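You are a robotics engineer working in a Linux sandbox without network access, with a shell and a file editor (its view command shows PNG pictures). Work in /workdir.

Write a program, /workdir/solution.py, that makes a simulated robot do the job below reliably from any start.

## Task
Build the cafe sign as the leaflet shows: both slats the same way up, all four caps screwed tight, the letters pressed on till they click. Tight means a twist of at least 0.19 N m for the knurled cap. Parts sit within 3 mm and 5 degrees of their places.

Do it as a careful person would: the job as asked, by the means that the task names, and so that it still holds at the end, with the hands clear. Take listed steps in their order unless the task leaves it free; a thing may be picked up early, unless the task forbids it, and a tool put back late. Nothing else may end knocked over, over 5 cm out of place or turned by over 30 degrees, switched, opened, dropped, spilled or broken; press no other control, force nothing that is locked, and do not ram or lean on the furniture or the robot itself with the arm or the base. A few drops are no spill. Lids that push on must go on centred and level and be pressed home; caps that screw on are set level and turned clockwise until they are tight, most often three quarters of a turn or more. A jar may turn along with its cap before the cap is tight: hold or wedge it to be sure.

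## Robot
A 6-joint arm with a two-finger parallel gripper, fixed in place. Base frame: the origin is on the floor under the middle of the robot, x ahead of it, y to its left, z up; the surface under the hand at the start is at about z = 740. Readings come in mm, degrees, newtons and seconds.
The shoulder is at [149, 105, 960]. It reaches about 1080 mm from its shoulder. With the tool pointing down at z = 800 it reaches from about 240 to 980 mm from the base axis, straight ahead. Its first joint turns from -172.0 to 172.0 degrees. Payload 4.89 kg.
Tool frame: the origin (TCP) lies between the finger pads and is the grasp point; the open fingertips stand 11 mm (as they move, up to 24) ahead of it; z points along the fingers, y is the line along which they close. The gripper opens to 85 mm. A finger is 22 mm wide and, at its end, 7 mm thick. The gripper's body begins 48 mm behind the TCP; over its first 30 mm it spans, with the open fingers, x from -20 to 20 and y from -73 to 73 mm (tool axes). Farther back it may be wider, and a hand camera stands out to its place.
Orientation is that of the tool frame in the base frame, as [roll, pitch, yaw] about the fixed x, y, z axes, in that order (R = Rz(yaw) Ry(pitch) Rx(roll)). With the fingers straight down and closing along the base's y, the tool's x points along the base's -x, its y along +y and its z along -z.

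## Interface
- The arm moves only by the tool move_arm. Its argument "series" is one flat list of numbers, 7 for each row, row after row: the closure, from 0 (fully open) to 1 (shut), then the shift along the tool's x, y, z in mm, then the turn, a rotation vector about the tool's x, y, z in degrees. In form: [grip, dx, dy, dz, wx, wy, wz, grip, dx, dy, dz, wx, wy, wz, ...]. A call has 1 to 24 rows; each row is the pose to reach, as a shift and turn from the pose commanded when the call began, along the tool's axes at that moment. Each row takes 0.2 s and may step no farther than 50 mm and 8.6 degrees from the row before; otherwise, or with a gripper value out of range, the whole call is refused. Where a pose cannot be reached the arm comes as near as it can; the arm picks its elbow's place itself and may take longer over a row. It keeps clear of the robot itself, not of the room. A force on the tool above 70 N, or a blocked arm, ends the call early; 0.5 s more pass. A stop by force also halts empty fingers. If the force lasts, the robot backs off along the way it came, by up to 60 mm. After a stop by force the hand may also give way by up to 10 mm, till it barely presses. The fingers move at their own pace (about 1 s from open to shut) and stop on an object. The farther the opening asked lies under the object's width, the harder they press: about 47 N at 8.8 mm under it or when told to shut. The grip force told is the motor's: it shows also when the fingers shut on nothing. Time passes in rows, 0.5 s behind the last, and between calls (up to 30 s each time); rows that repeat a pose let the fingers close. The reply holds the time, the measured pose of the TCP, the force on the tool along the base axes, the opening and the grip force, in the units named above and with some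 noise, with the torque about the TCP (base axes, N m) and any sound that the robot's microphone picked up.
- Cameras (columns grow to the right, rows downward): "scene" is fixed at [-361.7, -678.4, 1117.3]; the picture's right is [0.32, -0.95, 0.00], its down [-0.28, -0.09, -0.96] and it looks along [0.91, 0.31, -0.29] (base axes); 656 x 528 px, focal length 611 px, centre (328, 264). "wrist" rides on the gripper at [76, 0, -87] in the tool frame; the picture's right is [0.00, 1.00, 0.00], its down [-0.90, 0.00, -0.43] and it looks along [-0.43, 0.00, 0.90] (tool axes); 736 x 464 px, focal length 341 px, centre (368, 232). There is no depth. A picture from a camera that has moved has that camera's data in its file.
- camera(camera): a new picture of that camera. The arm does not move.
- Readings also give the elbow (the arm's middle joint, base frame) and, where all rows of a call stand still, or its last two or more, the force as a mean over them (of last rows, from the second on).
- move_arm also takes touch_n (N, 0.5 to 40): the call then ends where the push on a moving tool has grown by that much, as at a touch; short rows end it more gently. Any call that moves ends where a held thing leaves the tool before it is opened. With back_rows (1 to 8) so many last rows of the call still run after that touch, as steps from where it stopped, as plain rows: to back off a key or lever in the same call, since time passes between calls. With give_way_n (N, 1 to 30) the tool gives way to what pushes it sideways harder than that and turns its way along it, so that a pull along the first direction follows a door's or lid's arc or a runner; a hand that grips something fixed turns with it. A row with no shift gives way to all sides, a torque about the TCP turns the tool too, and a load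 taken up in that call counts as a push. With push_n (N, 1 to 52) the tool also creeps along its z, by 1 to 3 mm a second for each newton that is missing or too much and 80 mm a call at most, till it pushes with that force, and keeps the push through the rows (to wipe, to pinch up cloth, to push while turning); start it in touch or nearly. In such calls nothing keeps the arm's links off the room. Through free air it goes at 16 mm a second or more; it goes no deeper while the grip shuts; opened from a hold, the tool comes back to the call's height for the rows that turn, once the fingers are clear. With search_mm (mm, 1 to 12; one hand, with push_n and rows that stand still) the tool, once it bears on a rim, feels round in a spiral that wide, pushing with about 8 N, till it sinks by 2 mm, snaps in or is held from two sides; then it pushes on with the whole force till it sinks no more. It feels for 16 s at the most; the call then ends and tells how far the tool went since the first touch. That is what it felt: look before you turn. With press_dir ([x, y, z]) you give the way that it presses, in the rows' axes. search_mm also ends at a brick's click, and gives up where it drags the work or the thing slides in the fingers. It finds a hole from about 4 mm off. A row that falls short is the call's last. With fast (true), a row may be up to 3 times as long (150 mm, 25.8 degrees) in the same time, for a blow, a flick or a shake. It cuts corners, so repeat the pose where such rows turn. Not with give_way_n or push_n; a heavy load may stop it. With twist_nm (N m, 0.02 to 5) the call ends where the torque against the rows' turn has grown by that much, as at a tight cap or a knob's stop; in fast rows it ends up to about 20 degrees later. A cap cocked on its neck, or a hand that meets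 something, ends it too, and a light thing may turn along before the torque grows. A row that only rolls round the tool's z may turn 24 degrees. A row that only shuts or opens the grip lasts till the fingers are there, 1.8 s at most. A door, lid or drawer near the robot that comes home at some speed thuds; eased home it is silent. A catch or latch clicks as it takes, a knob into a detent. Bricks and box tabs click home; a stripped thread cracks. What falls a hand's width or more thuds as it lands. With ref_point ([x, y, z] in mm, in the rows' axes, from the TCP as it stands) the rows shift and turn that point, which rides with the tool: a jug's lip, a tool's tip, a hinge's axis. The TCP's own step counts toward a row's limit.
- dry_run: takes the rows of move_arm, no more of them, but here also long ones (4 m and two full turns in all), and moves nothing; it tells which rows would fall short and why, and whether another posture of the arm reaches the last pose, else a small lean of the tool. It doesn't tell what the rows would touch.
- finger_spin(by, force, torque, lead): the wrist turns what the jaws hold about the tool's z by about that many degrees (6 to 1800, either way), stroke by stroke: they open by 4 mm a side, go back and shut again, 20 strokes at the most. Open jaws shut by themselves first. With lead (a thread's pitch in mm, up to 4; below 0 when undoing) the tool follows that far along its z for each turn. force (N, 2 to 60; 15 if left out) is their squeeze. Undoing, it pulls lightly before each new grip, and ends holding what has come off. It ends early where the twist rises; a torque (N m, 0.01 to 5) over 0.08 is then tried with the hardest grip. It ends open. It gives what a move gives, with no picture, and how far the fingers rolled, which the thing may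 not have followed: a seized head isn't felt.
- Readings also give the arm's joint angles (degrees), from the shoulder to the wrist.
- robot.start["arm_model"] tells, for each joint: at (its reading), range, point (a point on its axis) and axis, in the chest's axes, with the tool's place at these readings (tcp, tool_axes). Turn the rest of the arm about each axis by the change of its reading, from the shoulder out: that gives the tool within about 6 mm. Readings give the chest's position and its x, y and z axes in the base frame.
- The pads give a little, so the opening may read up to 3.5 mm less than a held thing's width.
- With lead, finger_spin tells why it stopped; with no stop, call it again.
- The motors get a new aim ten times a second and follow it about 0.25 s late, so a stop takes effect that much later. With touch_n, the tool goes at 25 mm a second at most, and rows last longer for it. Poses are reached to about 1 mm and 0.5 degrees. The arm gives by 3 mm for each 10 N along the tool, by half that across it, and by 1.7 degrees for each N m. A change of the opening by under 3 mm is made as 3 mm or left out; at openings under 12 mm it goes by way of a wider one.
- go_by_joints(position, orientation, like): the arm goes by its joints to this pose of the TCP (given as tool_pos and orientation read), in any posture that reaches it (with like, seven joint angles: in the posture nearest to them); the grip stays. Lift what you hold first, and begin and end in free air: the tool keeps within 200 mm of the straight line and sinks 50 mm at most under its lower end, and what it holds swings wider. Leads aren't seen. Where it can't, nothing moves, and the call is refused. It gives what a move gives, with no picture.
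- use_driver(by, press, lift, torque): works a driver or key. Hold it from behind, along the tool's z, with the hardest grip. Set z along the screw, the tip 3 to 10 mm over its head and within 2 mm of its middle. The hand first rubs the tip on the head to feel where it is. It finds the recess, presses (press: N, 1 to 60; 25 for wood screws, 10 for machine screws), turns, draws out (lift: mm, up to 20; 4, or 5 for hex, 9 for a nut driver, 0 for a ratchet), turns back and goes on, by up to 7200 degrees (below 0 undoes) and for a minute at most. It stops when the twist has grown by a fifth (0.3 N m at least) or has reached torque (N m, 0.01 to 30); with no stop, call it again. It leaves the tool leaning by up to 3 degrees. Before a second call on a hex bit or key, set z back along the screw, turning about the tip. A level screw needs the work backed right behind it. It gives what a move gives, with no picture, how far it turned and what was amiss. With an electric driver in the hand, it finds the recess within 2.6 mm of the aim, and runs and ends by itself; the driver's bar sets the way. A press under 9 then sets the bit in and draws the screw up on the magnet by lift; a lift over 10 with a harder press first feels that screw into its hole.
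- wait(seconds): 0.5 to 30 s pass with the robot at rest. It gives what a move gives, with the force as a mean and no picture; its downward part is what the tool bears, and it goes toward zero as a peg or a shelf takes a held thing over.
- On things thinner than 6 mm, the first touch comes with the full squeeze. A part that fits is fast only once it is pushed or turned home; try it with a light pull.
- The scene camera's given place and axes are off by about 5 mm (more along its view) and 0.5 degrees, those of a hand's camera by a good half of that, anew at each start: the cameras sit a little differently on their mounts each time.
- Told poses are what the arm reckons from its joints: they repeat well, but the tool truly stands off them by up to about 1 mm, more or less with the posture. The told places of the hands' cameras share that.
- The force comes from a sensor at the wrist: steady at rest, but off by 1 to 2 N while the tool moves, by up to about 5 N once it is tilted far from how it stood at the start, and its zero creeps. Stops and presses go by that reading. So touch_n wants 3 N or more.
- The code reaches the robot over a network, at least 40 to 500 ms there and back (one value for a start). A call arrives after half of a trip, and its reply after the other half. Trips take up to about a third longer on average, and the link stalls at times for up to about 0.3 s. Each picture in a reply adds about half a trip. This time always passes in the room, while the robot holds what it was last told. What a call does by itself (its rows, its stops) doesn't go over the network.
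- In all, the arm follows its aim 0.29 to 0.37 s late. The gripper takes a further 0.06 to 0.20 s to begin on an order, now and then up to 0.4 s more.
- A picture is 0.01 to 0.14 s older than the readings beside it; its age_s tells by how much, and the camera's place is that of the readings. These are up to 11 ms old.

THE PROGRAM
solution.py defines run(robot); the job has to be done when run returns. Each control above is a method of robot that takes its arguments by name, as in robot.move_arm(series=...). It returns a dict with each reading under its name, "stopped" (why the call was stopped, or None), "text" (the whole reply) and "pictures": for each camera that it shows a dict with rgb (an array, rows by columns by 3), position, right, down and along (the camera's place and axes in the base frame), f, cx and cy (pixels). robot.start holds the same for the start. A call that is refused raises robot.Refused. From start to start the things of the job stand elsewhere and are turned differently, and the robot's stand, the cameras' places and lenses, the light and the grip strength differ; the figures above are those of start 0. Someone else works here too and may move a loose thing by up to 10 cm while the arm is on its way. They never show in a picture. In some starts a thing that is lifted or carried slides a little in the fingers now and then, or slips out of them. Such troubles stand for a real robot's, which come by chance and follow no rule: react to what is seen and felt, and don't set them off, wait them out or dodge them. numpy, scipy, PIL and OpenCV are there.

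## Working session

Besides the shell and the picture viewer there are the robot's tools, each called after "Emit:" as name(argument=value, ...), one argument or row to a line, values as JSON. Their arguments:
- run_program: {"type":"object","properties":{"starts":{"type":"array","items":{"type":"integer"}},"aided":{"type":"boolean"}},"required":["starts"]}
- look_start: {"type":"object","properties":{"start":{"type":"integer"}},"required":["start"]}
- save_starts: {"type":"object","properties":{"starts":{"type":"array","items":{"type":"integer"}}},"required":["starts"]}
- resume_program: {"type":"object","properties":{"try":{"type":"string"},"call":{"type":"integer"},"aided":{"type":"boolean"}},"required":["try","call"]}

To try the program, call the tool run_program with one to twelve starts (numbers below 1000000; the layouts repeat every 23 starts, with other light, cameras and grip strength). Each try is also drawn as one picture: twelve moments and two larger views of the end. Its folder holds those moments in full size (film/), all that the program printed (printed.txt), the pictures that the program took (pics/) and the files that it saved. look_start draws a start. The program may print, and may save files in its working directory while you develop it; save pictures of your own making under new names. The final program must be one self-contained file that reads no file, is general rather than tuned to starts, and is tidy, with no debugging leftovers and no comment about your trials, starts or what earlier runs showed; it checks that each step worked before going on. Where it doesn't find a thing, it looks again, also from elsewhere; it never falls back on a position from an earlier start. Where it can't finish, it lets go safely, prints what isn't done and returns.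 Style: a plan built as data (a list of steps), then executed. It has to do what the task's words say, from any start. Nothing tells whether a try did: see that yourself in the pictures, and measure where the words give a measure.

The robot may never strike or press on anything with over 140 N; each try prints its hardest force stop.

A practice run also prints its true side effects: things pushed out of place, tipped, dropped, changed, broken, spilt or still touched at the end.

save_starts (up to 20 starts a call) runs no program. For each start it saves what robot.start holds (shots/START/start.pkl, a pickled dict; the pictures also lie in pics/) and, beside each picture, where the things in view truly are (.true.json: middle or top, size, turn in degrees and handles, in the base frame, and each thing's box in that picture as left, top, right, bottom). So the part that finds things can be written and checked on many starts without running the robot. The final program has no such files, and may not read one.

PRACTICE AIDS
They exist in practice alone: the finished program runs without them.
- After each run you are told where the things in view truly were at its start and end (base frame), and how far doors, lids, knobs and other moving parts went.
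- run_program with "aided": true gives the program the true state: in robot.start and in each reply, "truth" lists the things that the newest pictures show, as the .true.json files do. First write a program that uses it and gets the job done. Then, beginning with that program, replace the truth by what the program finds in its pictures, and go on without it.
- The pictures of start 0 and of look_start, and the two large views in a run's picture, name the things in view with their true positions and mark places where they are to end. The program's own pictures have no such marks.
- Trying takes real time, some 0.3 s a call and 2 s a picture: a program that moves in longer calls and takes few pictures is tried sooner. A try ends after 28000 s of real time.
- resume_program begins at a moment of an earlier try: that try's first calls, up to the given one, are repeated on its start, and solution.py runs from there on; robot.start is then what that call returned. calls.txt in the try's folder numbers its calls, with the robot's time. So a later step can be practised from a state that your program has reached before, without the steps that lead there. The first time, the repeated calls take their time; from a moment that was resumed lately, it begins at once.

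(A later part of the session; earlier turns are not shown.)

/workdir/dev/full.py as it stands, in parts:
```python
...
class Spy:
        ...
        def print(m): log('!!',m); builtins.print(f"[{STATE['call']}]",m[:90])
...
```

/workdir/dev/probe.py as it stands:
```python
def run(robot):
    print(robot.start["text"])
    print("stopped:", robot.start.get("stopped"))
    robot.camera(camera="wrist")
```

View /tmp/end061.jpg

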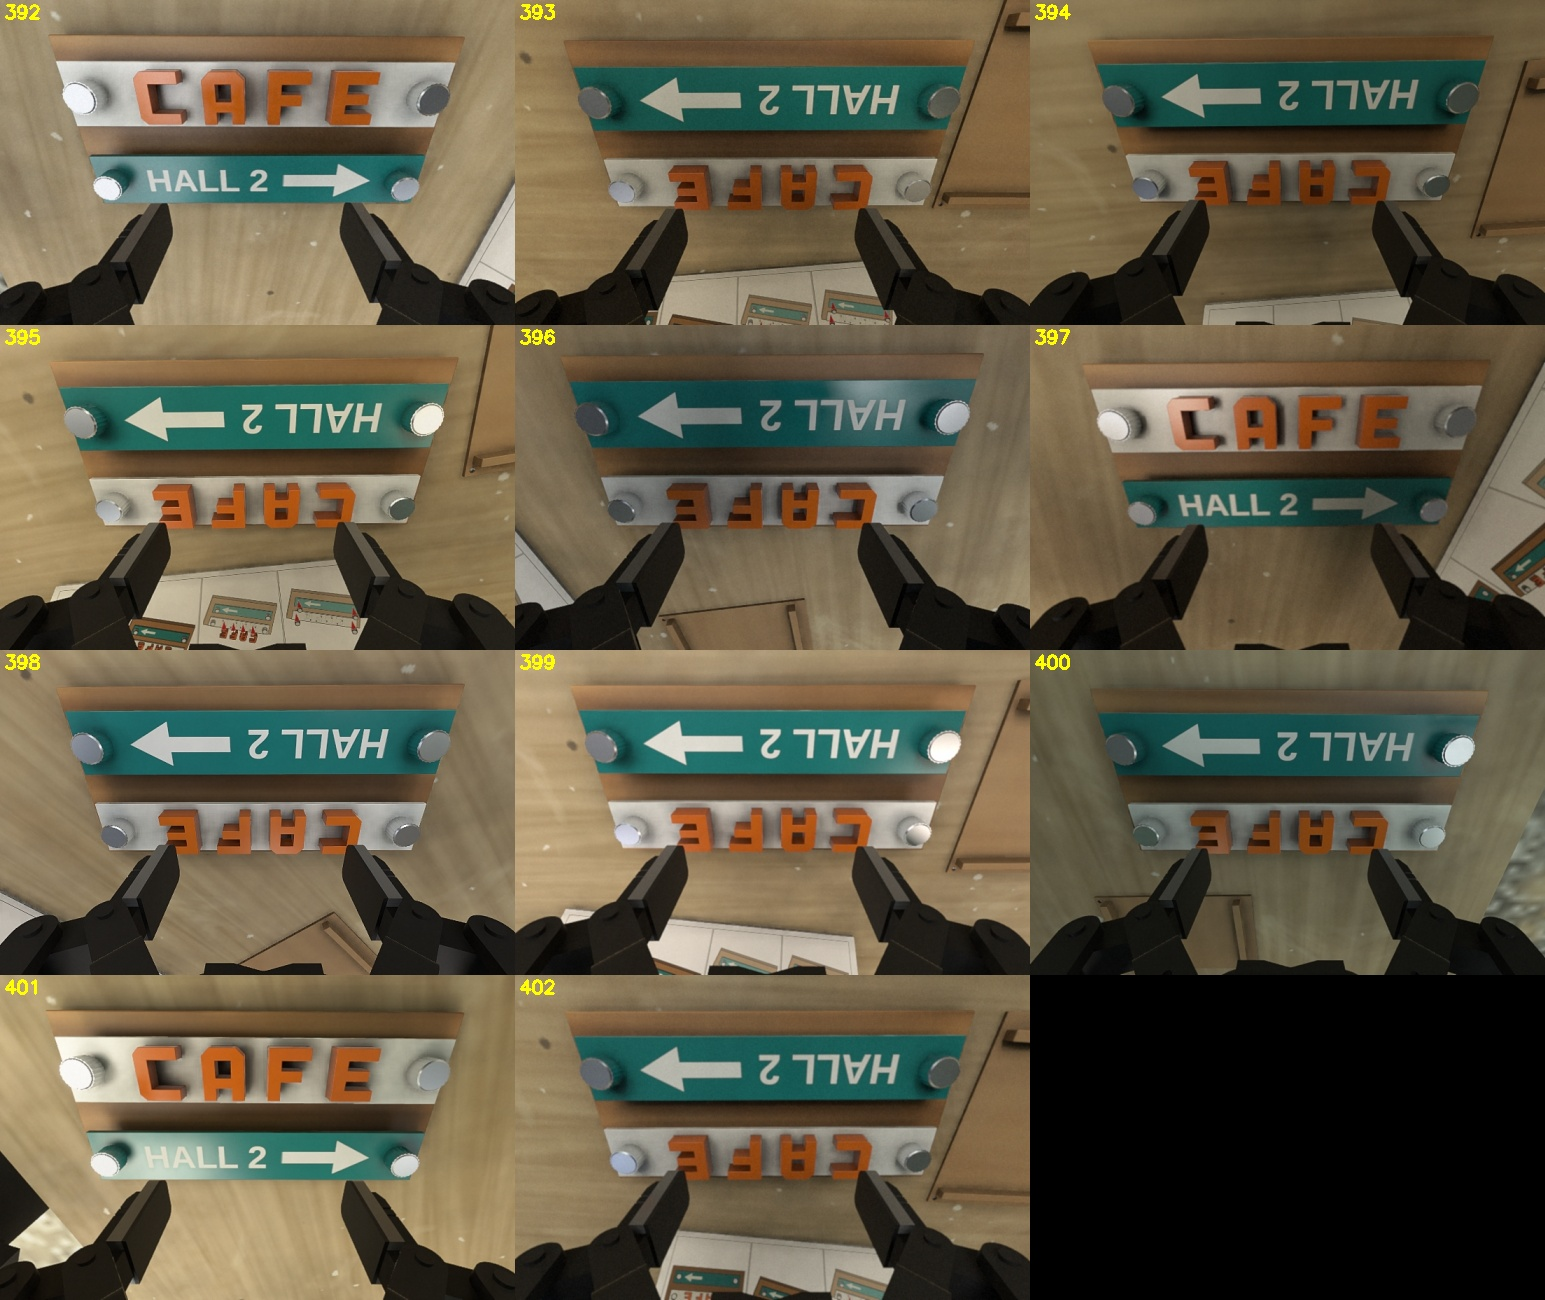

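View /workdir/runs/061_start394/film.png

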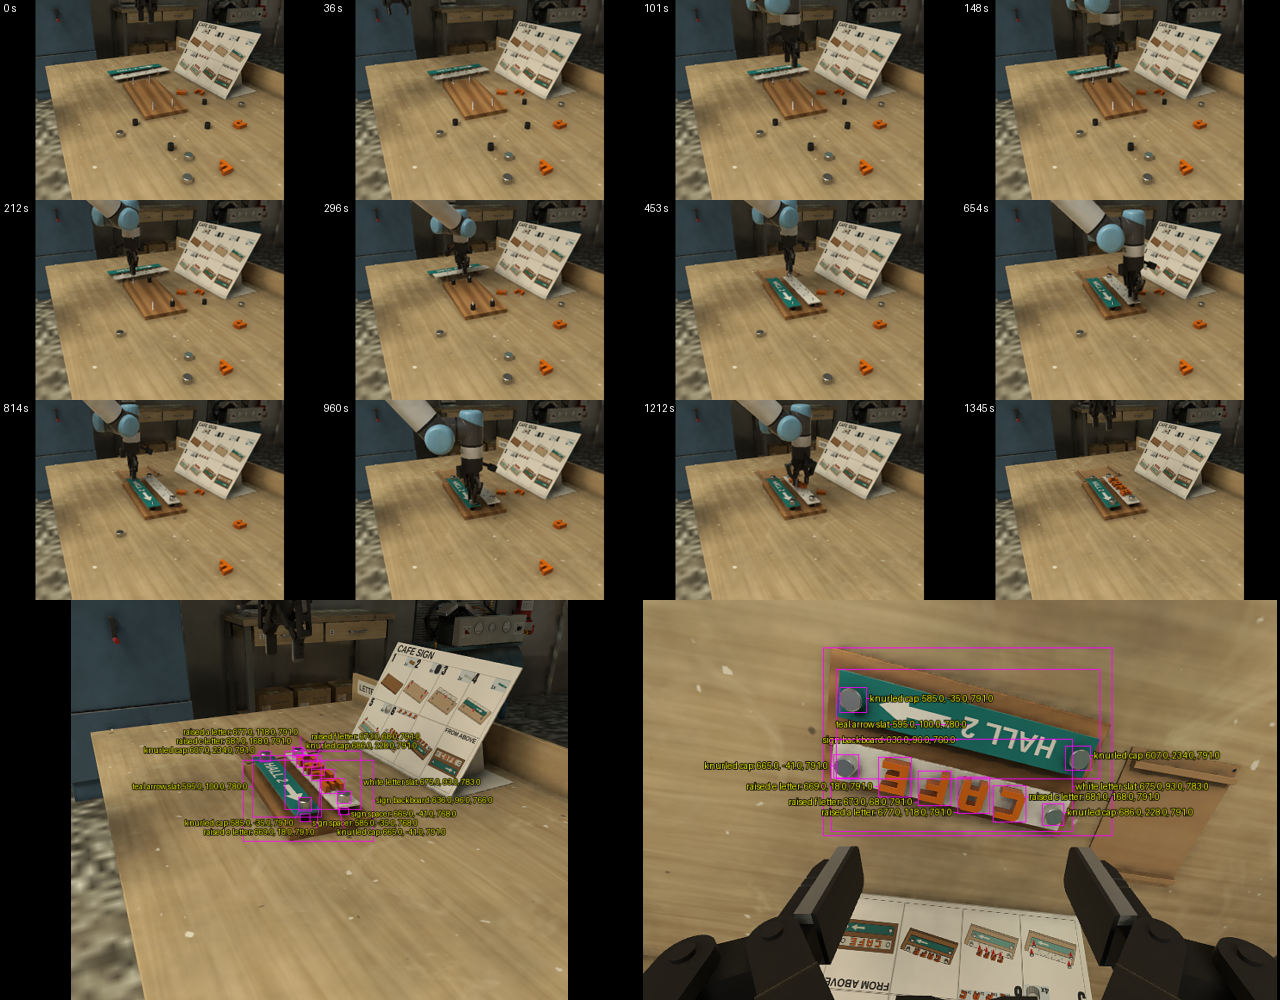

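```bash
cd /workdir && cmp solution.py final_f.py && cat > solution.py <<'EOF'
def run(robot):
    print({k: robot.start.get(k) for k in ("stopped", "heard", "tool_pos", "force", "width")})
EOF
cat solution.py
```

```text
def run(robot):
    print({k: robot.start.get(k) for k in ("stopped", "heard", "tool_pos", "force", "width")})
```

Emit:
resume_program(
  try="061_start394",
  call=562,
)

```text
start 394: the program ran to its end; ended at 1247 s after 0 calls; force stops 1, the hardest at 70 N; side effects: cs f is still touched; picture: runs/062_start394/film.png
truly, at the start (base frame, mm): sign backboard middle [639.0, 96.0, 766.0], turned -95.0 degrees; sign spacer middle [812.0, -54.0, 750.0], turned -131.0 degrees; sign spacer middle [498.0, -82.0, 750.0], turned -5.0 degrees; sign spacer middle [543.0, -260.0, 750.0], turned 168.0 degrees; sign spacer middle [713.0, -210.0, 750.0], turned -73.0 degrees; teal arrow slat middle [700.0, 444.0, 758.0], turned 2.0 degrees; white letter slat middle [707.0, 361.0, 761.0], turned 4.0 degrees; knurled cap middle [518.0, -392.0, 748.0], turned 132.0 degrees; knurled cap middle [428.0, -125.0, 748.0], turned -53.0 degrees; knurled cap middle [936.0, -135.0, 748.0], turned 90.0 degrees; knurled cap middle [567.0, -320.0, 748.0], turned -130.0 degrees; raised f letter middle [627.0, -398.0, 747.0], turned -176.0 degrees; raised e letter middle [780.0, 78.0, 747.0], turned 54.0 degrees; raised c letter middle [855.0, 42.0, 747.0], turned -153.0 degrees; raised a letter middle [819.0, -249.0, 747.0], turned 93.0 degrees
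truly, at the end (base frame, mm): sign backboard middle [635.0, 96.0, 766.0], turned -95.0 degrees; sign spacer middle [584.0, -35.0, 768.0], turned -125.0 degrees; sign spacer middle [665.0, -41.0, 768.0], turned -117.0 degrees; teal arrow slat middle [595.0, 100.0, 780.0], turned -95.0 degrees; white letter slat middle [675.0, 93.0, 783.0], turned -95.0 degrees; knurled cap middle [664.0, -41.0, 791.0], turned -148.0 degrees; knurled cap middle [585.0, -35.0, 791.0], turned -88.0 degrees; knurled cap middle [606.0, 234.0, 791.0], turned 121.0 degrees; knurled cap middle [686.0, 228.0, 791.0], turned -140.0 degrees; raised f letter middle [673.0, 68.0, 792.0], turned -94.0 degrees; raised e letter middle [780.0, 78.0, 747.0], turned 54.0 degrees; raised c letter middle [681.0, 168.0, 791.0], turned -95.0 degrees; raised a letter middle [677.0, 118.0, 791.0], turned -95.0 degrees; sign leaflet middle [1002.0, 151.0, 873.0], turned -88.0 degrees
{'stopped': None, 'heard': None, 'tool_pos': [673.7, 75.0, 812.6], 'force': [-9.1, -0.8, 5.7], 'width': 40.0}
```

```bash
cd /workdir && cp solution.py /tmp/probe.py; cp final_f.py solution.py && md5sum solution.py
```

```text
c2c221f296b31e39f76f4b66a6ddc395  solution.py
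```

```bash
cd /workdir && grep finger_spin runs/061_start394/calls.txt; cp /tmp/probe.py solution.py
```

```text
261 524.7 s finger_spin
266 547.8 s finger_spin
324 691.9 s finger_spin
329 713.4 s finger_spin
386 865.7 s finger_spin
447 1034.2 s finger_spin
```

Emit:
resume_program(
  try="061_start394",
  call=447,
)

```text
start 394: the program ran to its end; ended at 1034 s after 0 calls; force stops 0; side effects: none; picture: runs/063_start394/film.png
truly, at the start (base frame, mm): sign backboard middle [639.0, 96.0, 766.0], turned -95.0 degrees; sign spacer middle [812.0, -54.0, 750.0], turned -131.0 degrees; sign spacer middle [498.0, -82.0, 750.0], turned -5.0 degrees; sign spacer middle [543.0, -260.0, 750.0], turned 168.0 degrees; sign spacer middle [713.0, -210.0, 750.0], turned -73.0 degrees; teal arrow slat middle [700.0, 444.0, 758.0], turned 2.0 degrees; white letter slat middle [707.0, 361.0, 761.0], turned 4.0 degrees; knurled cap middle [518.0, -392.0, 748.0], turned 132.0 degrees; knurled cap middle [428.0, -125.0, 748.0], turned -53.0 degrees; knurled cap middle [936.0, -135.0, 748.0], turned 90.0 degrees; knurled cap middle [567.0, -320.0, 748.0], turned -130.0 degrees; raised f letter middle [627.0, -398.0, 747.0], turned -176.0 degrees; raised e letter middle [780.0, 78.0, 747.0], turned 54.0 degrees; raised c letter middle [855.0, 42.0, 747.0], turned -153.0 degrees; raised a letter middle [819.0, -249.0, 747.0], turned 93.0 degrees
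truly, at the end (base frame, mm): sign backboard middle [638.0, 97.0, 766.0], turned -95.0 degrees; sign spacer middle [586.0, -35.0, 768.0], turned -125.0 degrees; sign spacer middle [666.0, -41.0, 768.0], turned -117.0 degrees; teal arrow slat middle [597.0, 101.0, 780.0], turned -95.0 degrees; white letter slat middle [677.0, 93.0, 783.0], turned -95.0 degrees; knurled cap middle [666.0, -41.0, 791.0], turned -149.0 degrees; knurled cap middle [586.0, -34.0, 791.0], turned -89.0 degrees; knurled cap middle [610.0, 235.0, 791.0], turned 120.0 degrees; raised f letter middle [627.0, -398.0, 747.0], turned -176.0 degrees; raised e letter middle [780.0, 78.0, 747.0], turned 54.0 degrees; raised c letter middle [855.0, 42.0, 747.0], turned -153.0 degrees; raised a letter middle [819.0, -249.0, 747.0], turned 93.0 degrees; sign leaflet middle [1002.0, 151.0, 873.0], turned -88.0 degrees
{'stopped': 'the twist at the wrist rose to the torque asked for', 'heard': None, 'tool_pos': [586.2, -35.1, 811.1], 'force': [-0.9, 0.1, -1.0], 'width': 37.2}
```

Emit:
resume_program(
  try="061_start394",
  call=421,
)

```text
start 394: the program ran to its end; ended at 924 s after 0 calls; force stops 0; side effects: cs cap1 is still touched; picture: runs/064_start394/film.png
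truly, at the start (base frame, mm): sign backboard middle [639.0, 96.0, 766.0], turned -95.0 degrees; sign spacer middle [812.0, -54.0, 750.0], turned -131.0 degrees; sign spacer middle [498.0, -82.0, 750.0], turned -5.0 degrees; sign spacer middle [543.0, -260.0, 750.0], turned 168.0 degrees; sign spacer middle [713.0, -210.0, 750.0], turned -73.0 degrees; teal arrow slat middle [700.0, 444.0, 758.0], turned 2.0 degrees; white letter slat middle [707.0, 361.0, 761.0], turned 4.0 degrees; knurled cap middle [518.0, -392.0, 748.0], turned 132.0 degrees; knurled cap middle [428.0, -125.0, 748.0], turned -53.0 degrees; knurled cap middle [936.0, -135.0, 748.0], turned 90.0 degrees; knurled cap middle [567.0, -320.0, 748.0], turned -130.0 degrees; raised f letter middle [627.0, -398.0, 747.0], turned -176.0 degrees; raised e letter middle [780.0, 78.0, 747.0], turned 54.0 degrees; raised c letter middle [855.0, 42.0, 747.0], turned -153.0 degrees; raised a letter middle [819.0, -249.0, 747.0], turned 93.0 degrees
truly, at the end (base frame, mm): sign backboard middle [638.0, 97.0, 766.0], turned -95.0 degrees; sign spacer middle [586.0, -35.0, 768.0], turned -125.0 degrees; sign spacer middle [666.0, -41.0, 768.0], turned -117.0 degrees; teal arrow slat middle [598.0, 101.0, 780.0], turned -95.0 degrees; white letter slat middle [677.0, 93.0, 783.0], turned -95.0 degrees; knurled cap middle [666.0, -41.0, 791.0], turned -149.0 degrees; knurled cap middle [587.0, -34.0, 795.0], turned -86.0 degrees; knurled cap middle [610.0, 235.0, 791.0], turned 120.0 degrees; raised f letter middle [627.0, -398.0, 747.0], turned -176.0 degrees; raised e letter middle [780.0, 78.0, 747.0], turned 54.0 degrees; raised c letter middle [855.0, 42.0, 747.0], turned -153.0 degrees; raised a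 letter middle [819.0, -249.0, 747.0], turned 93.0 degrees; sign leaflet middle [1002.0, 151.0, 873.0], turned -88.0 degrees
{'stopped': 'stopped in row 2: it sank and bears again, or is held from two sides; the commanded pose is now the measured one', 'heard': None, 'tool_pos': [585.5, -34.9, 814.3], 'force': [-0.2, -0.2, -0.2], 'width': 24.8}
```

```bash
cd /workdir && cp final_f.py solution.py && md5sum solution.py
```

```text
c2c221f296b31e39f76f4b66a6ddc395  solution.py
```

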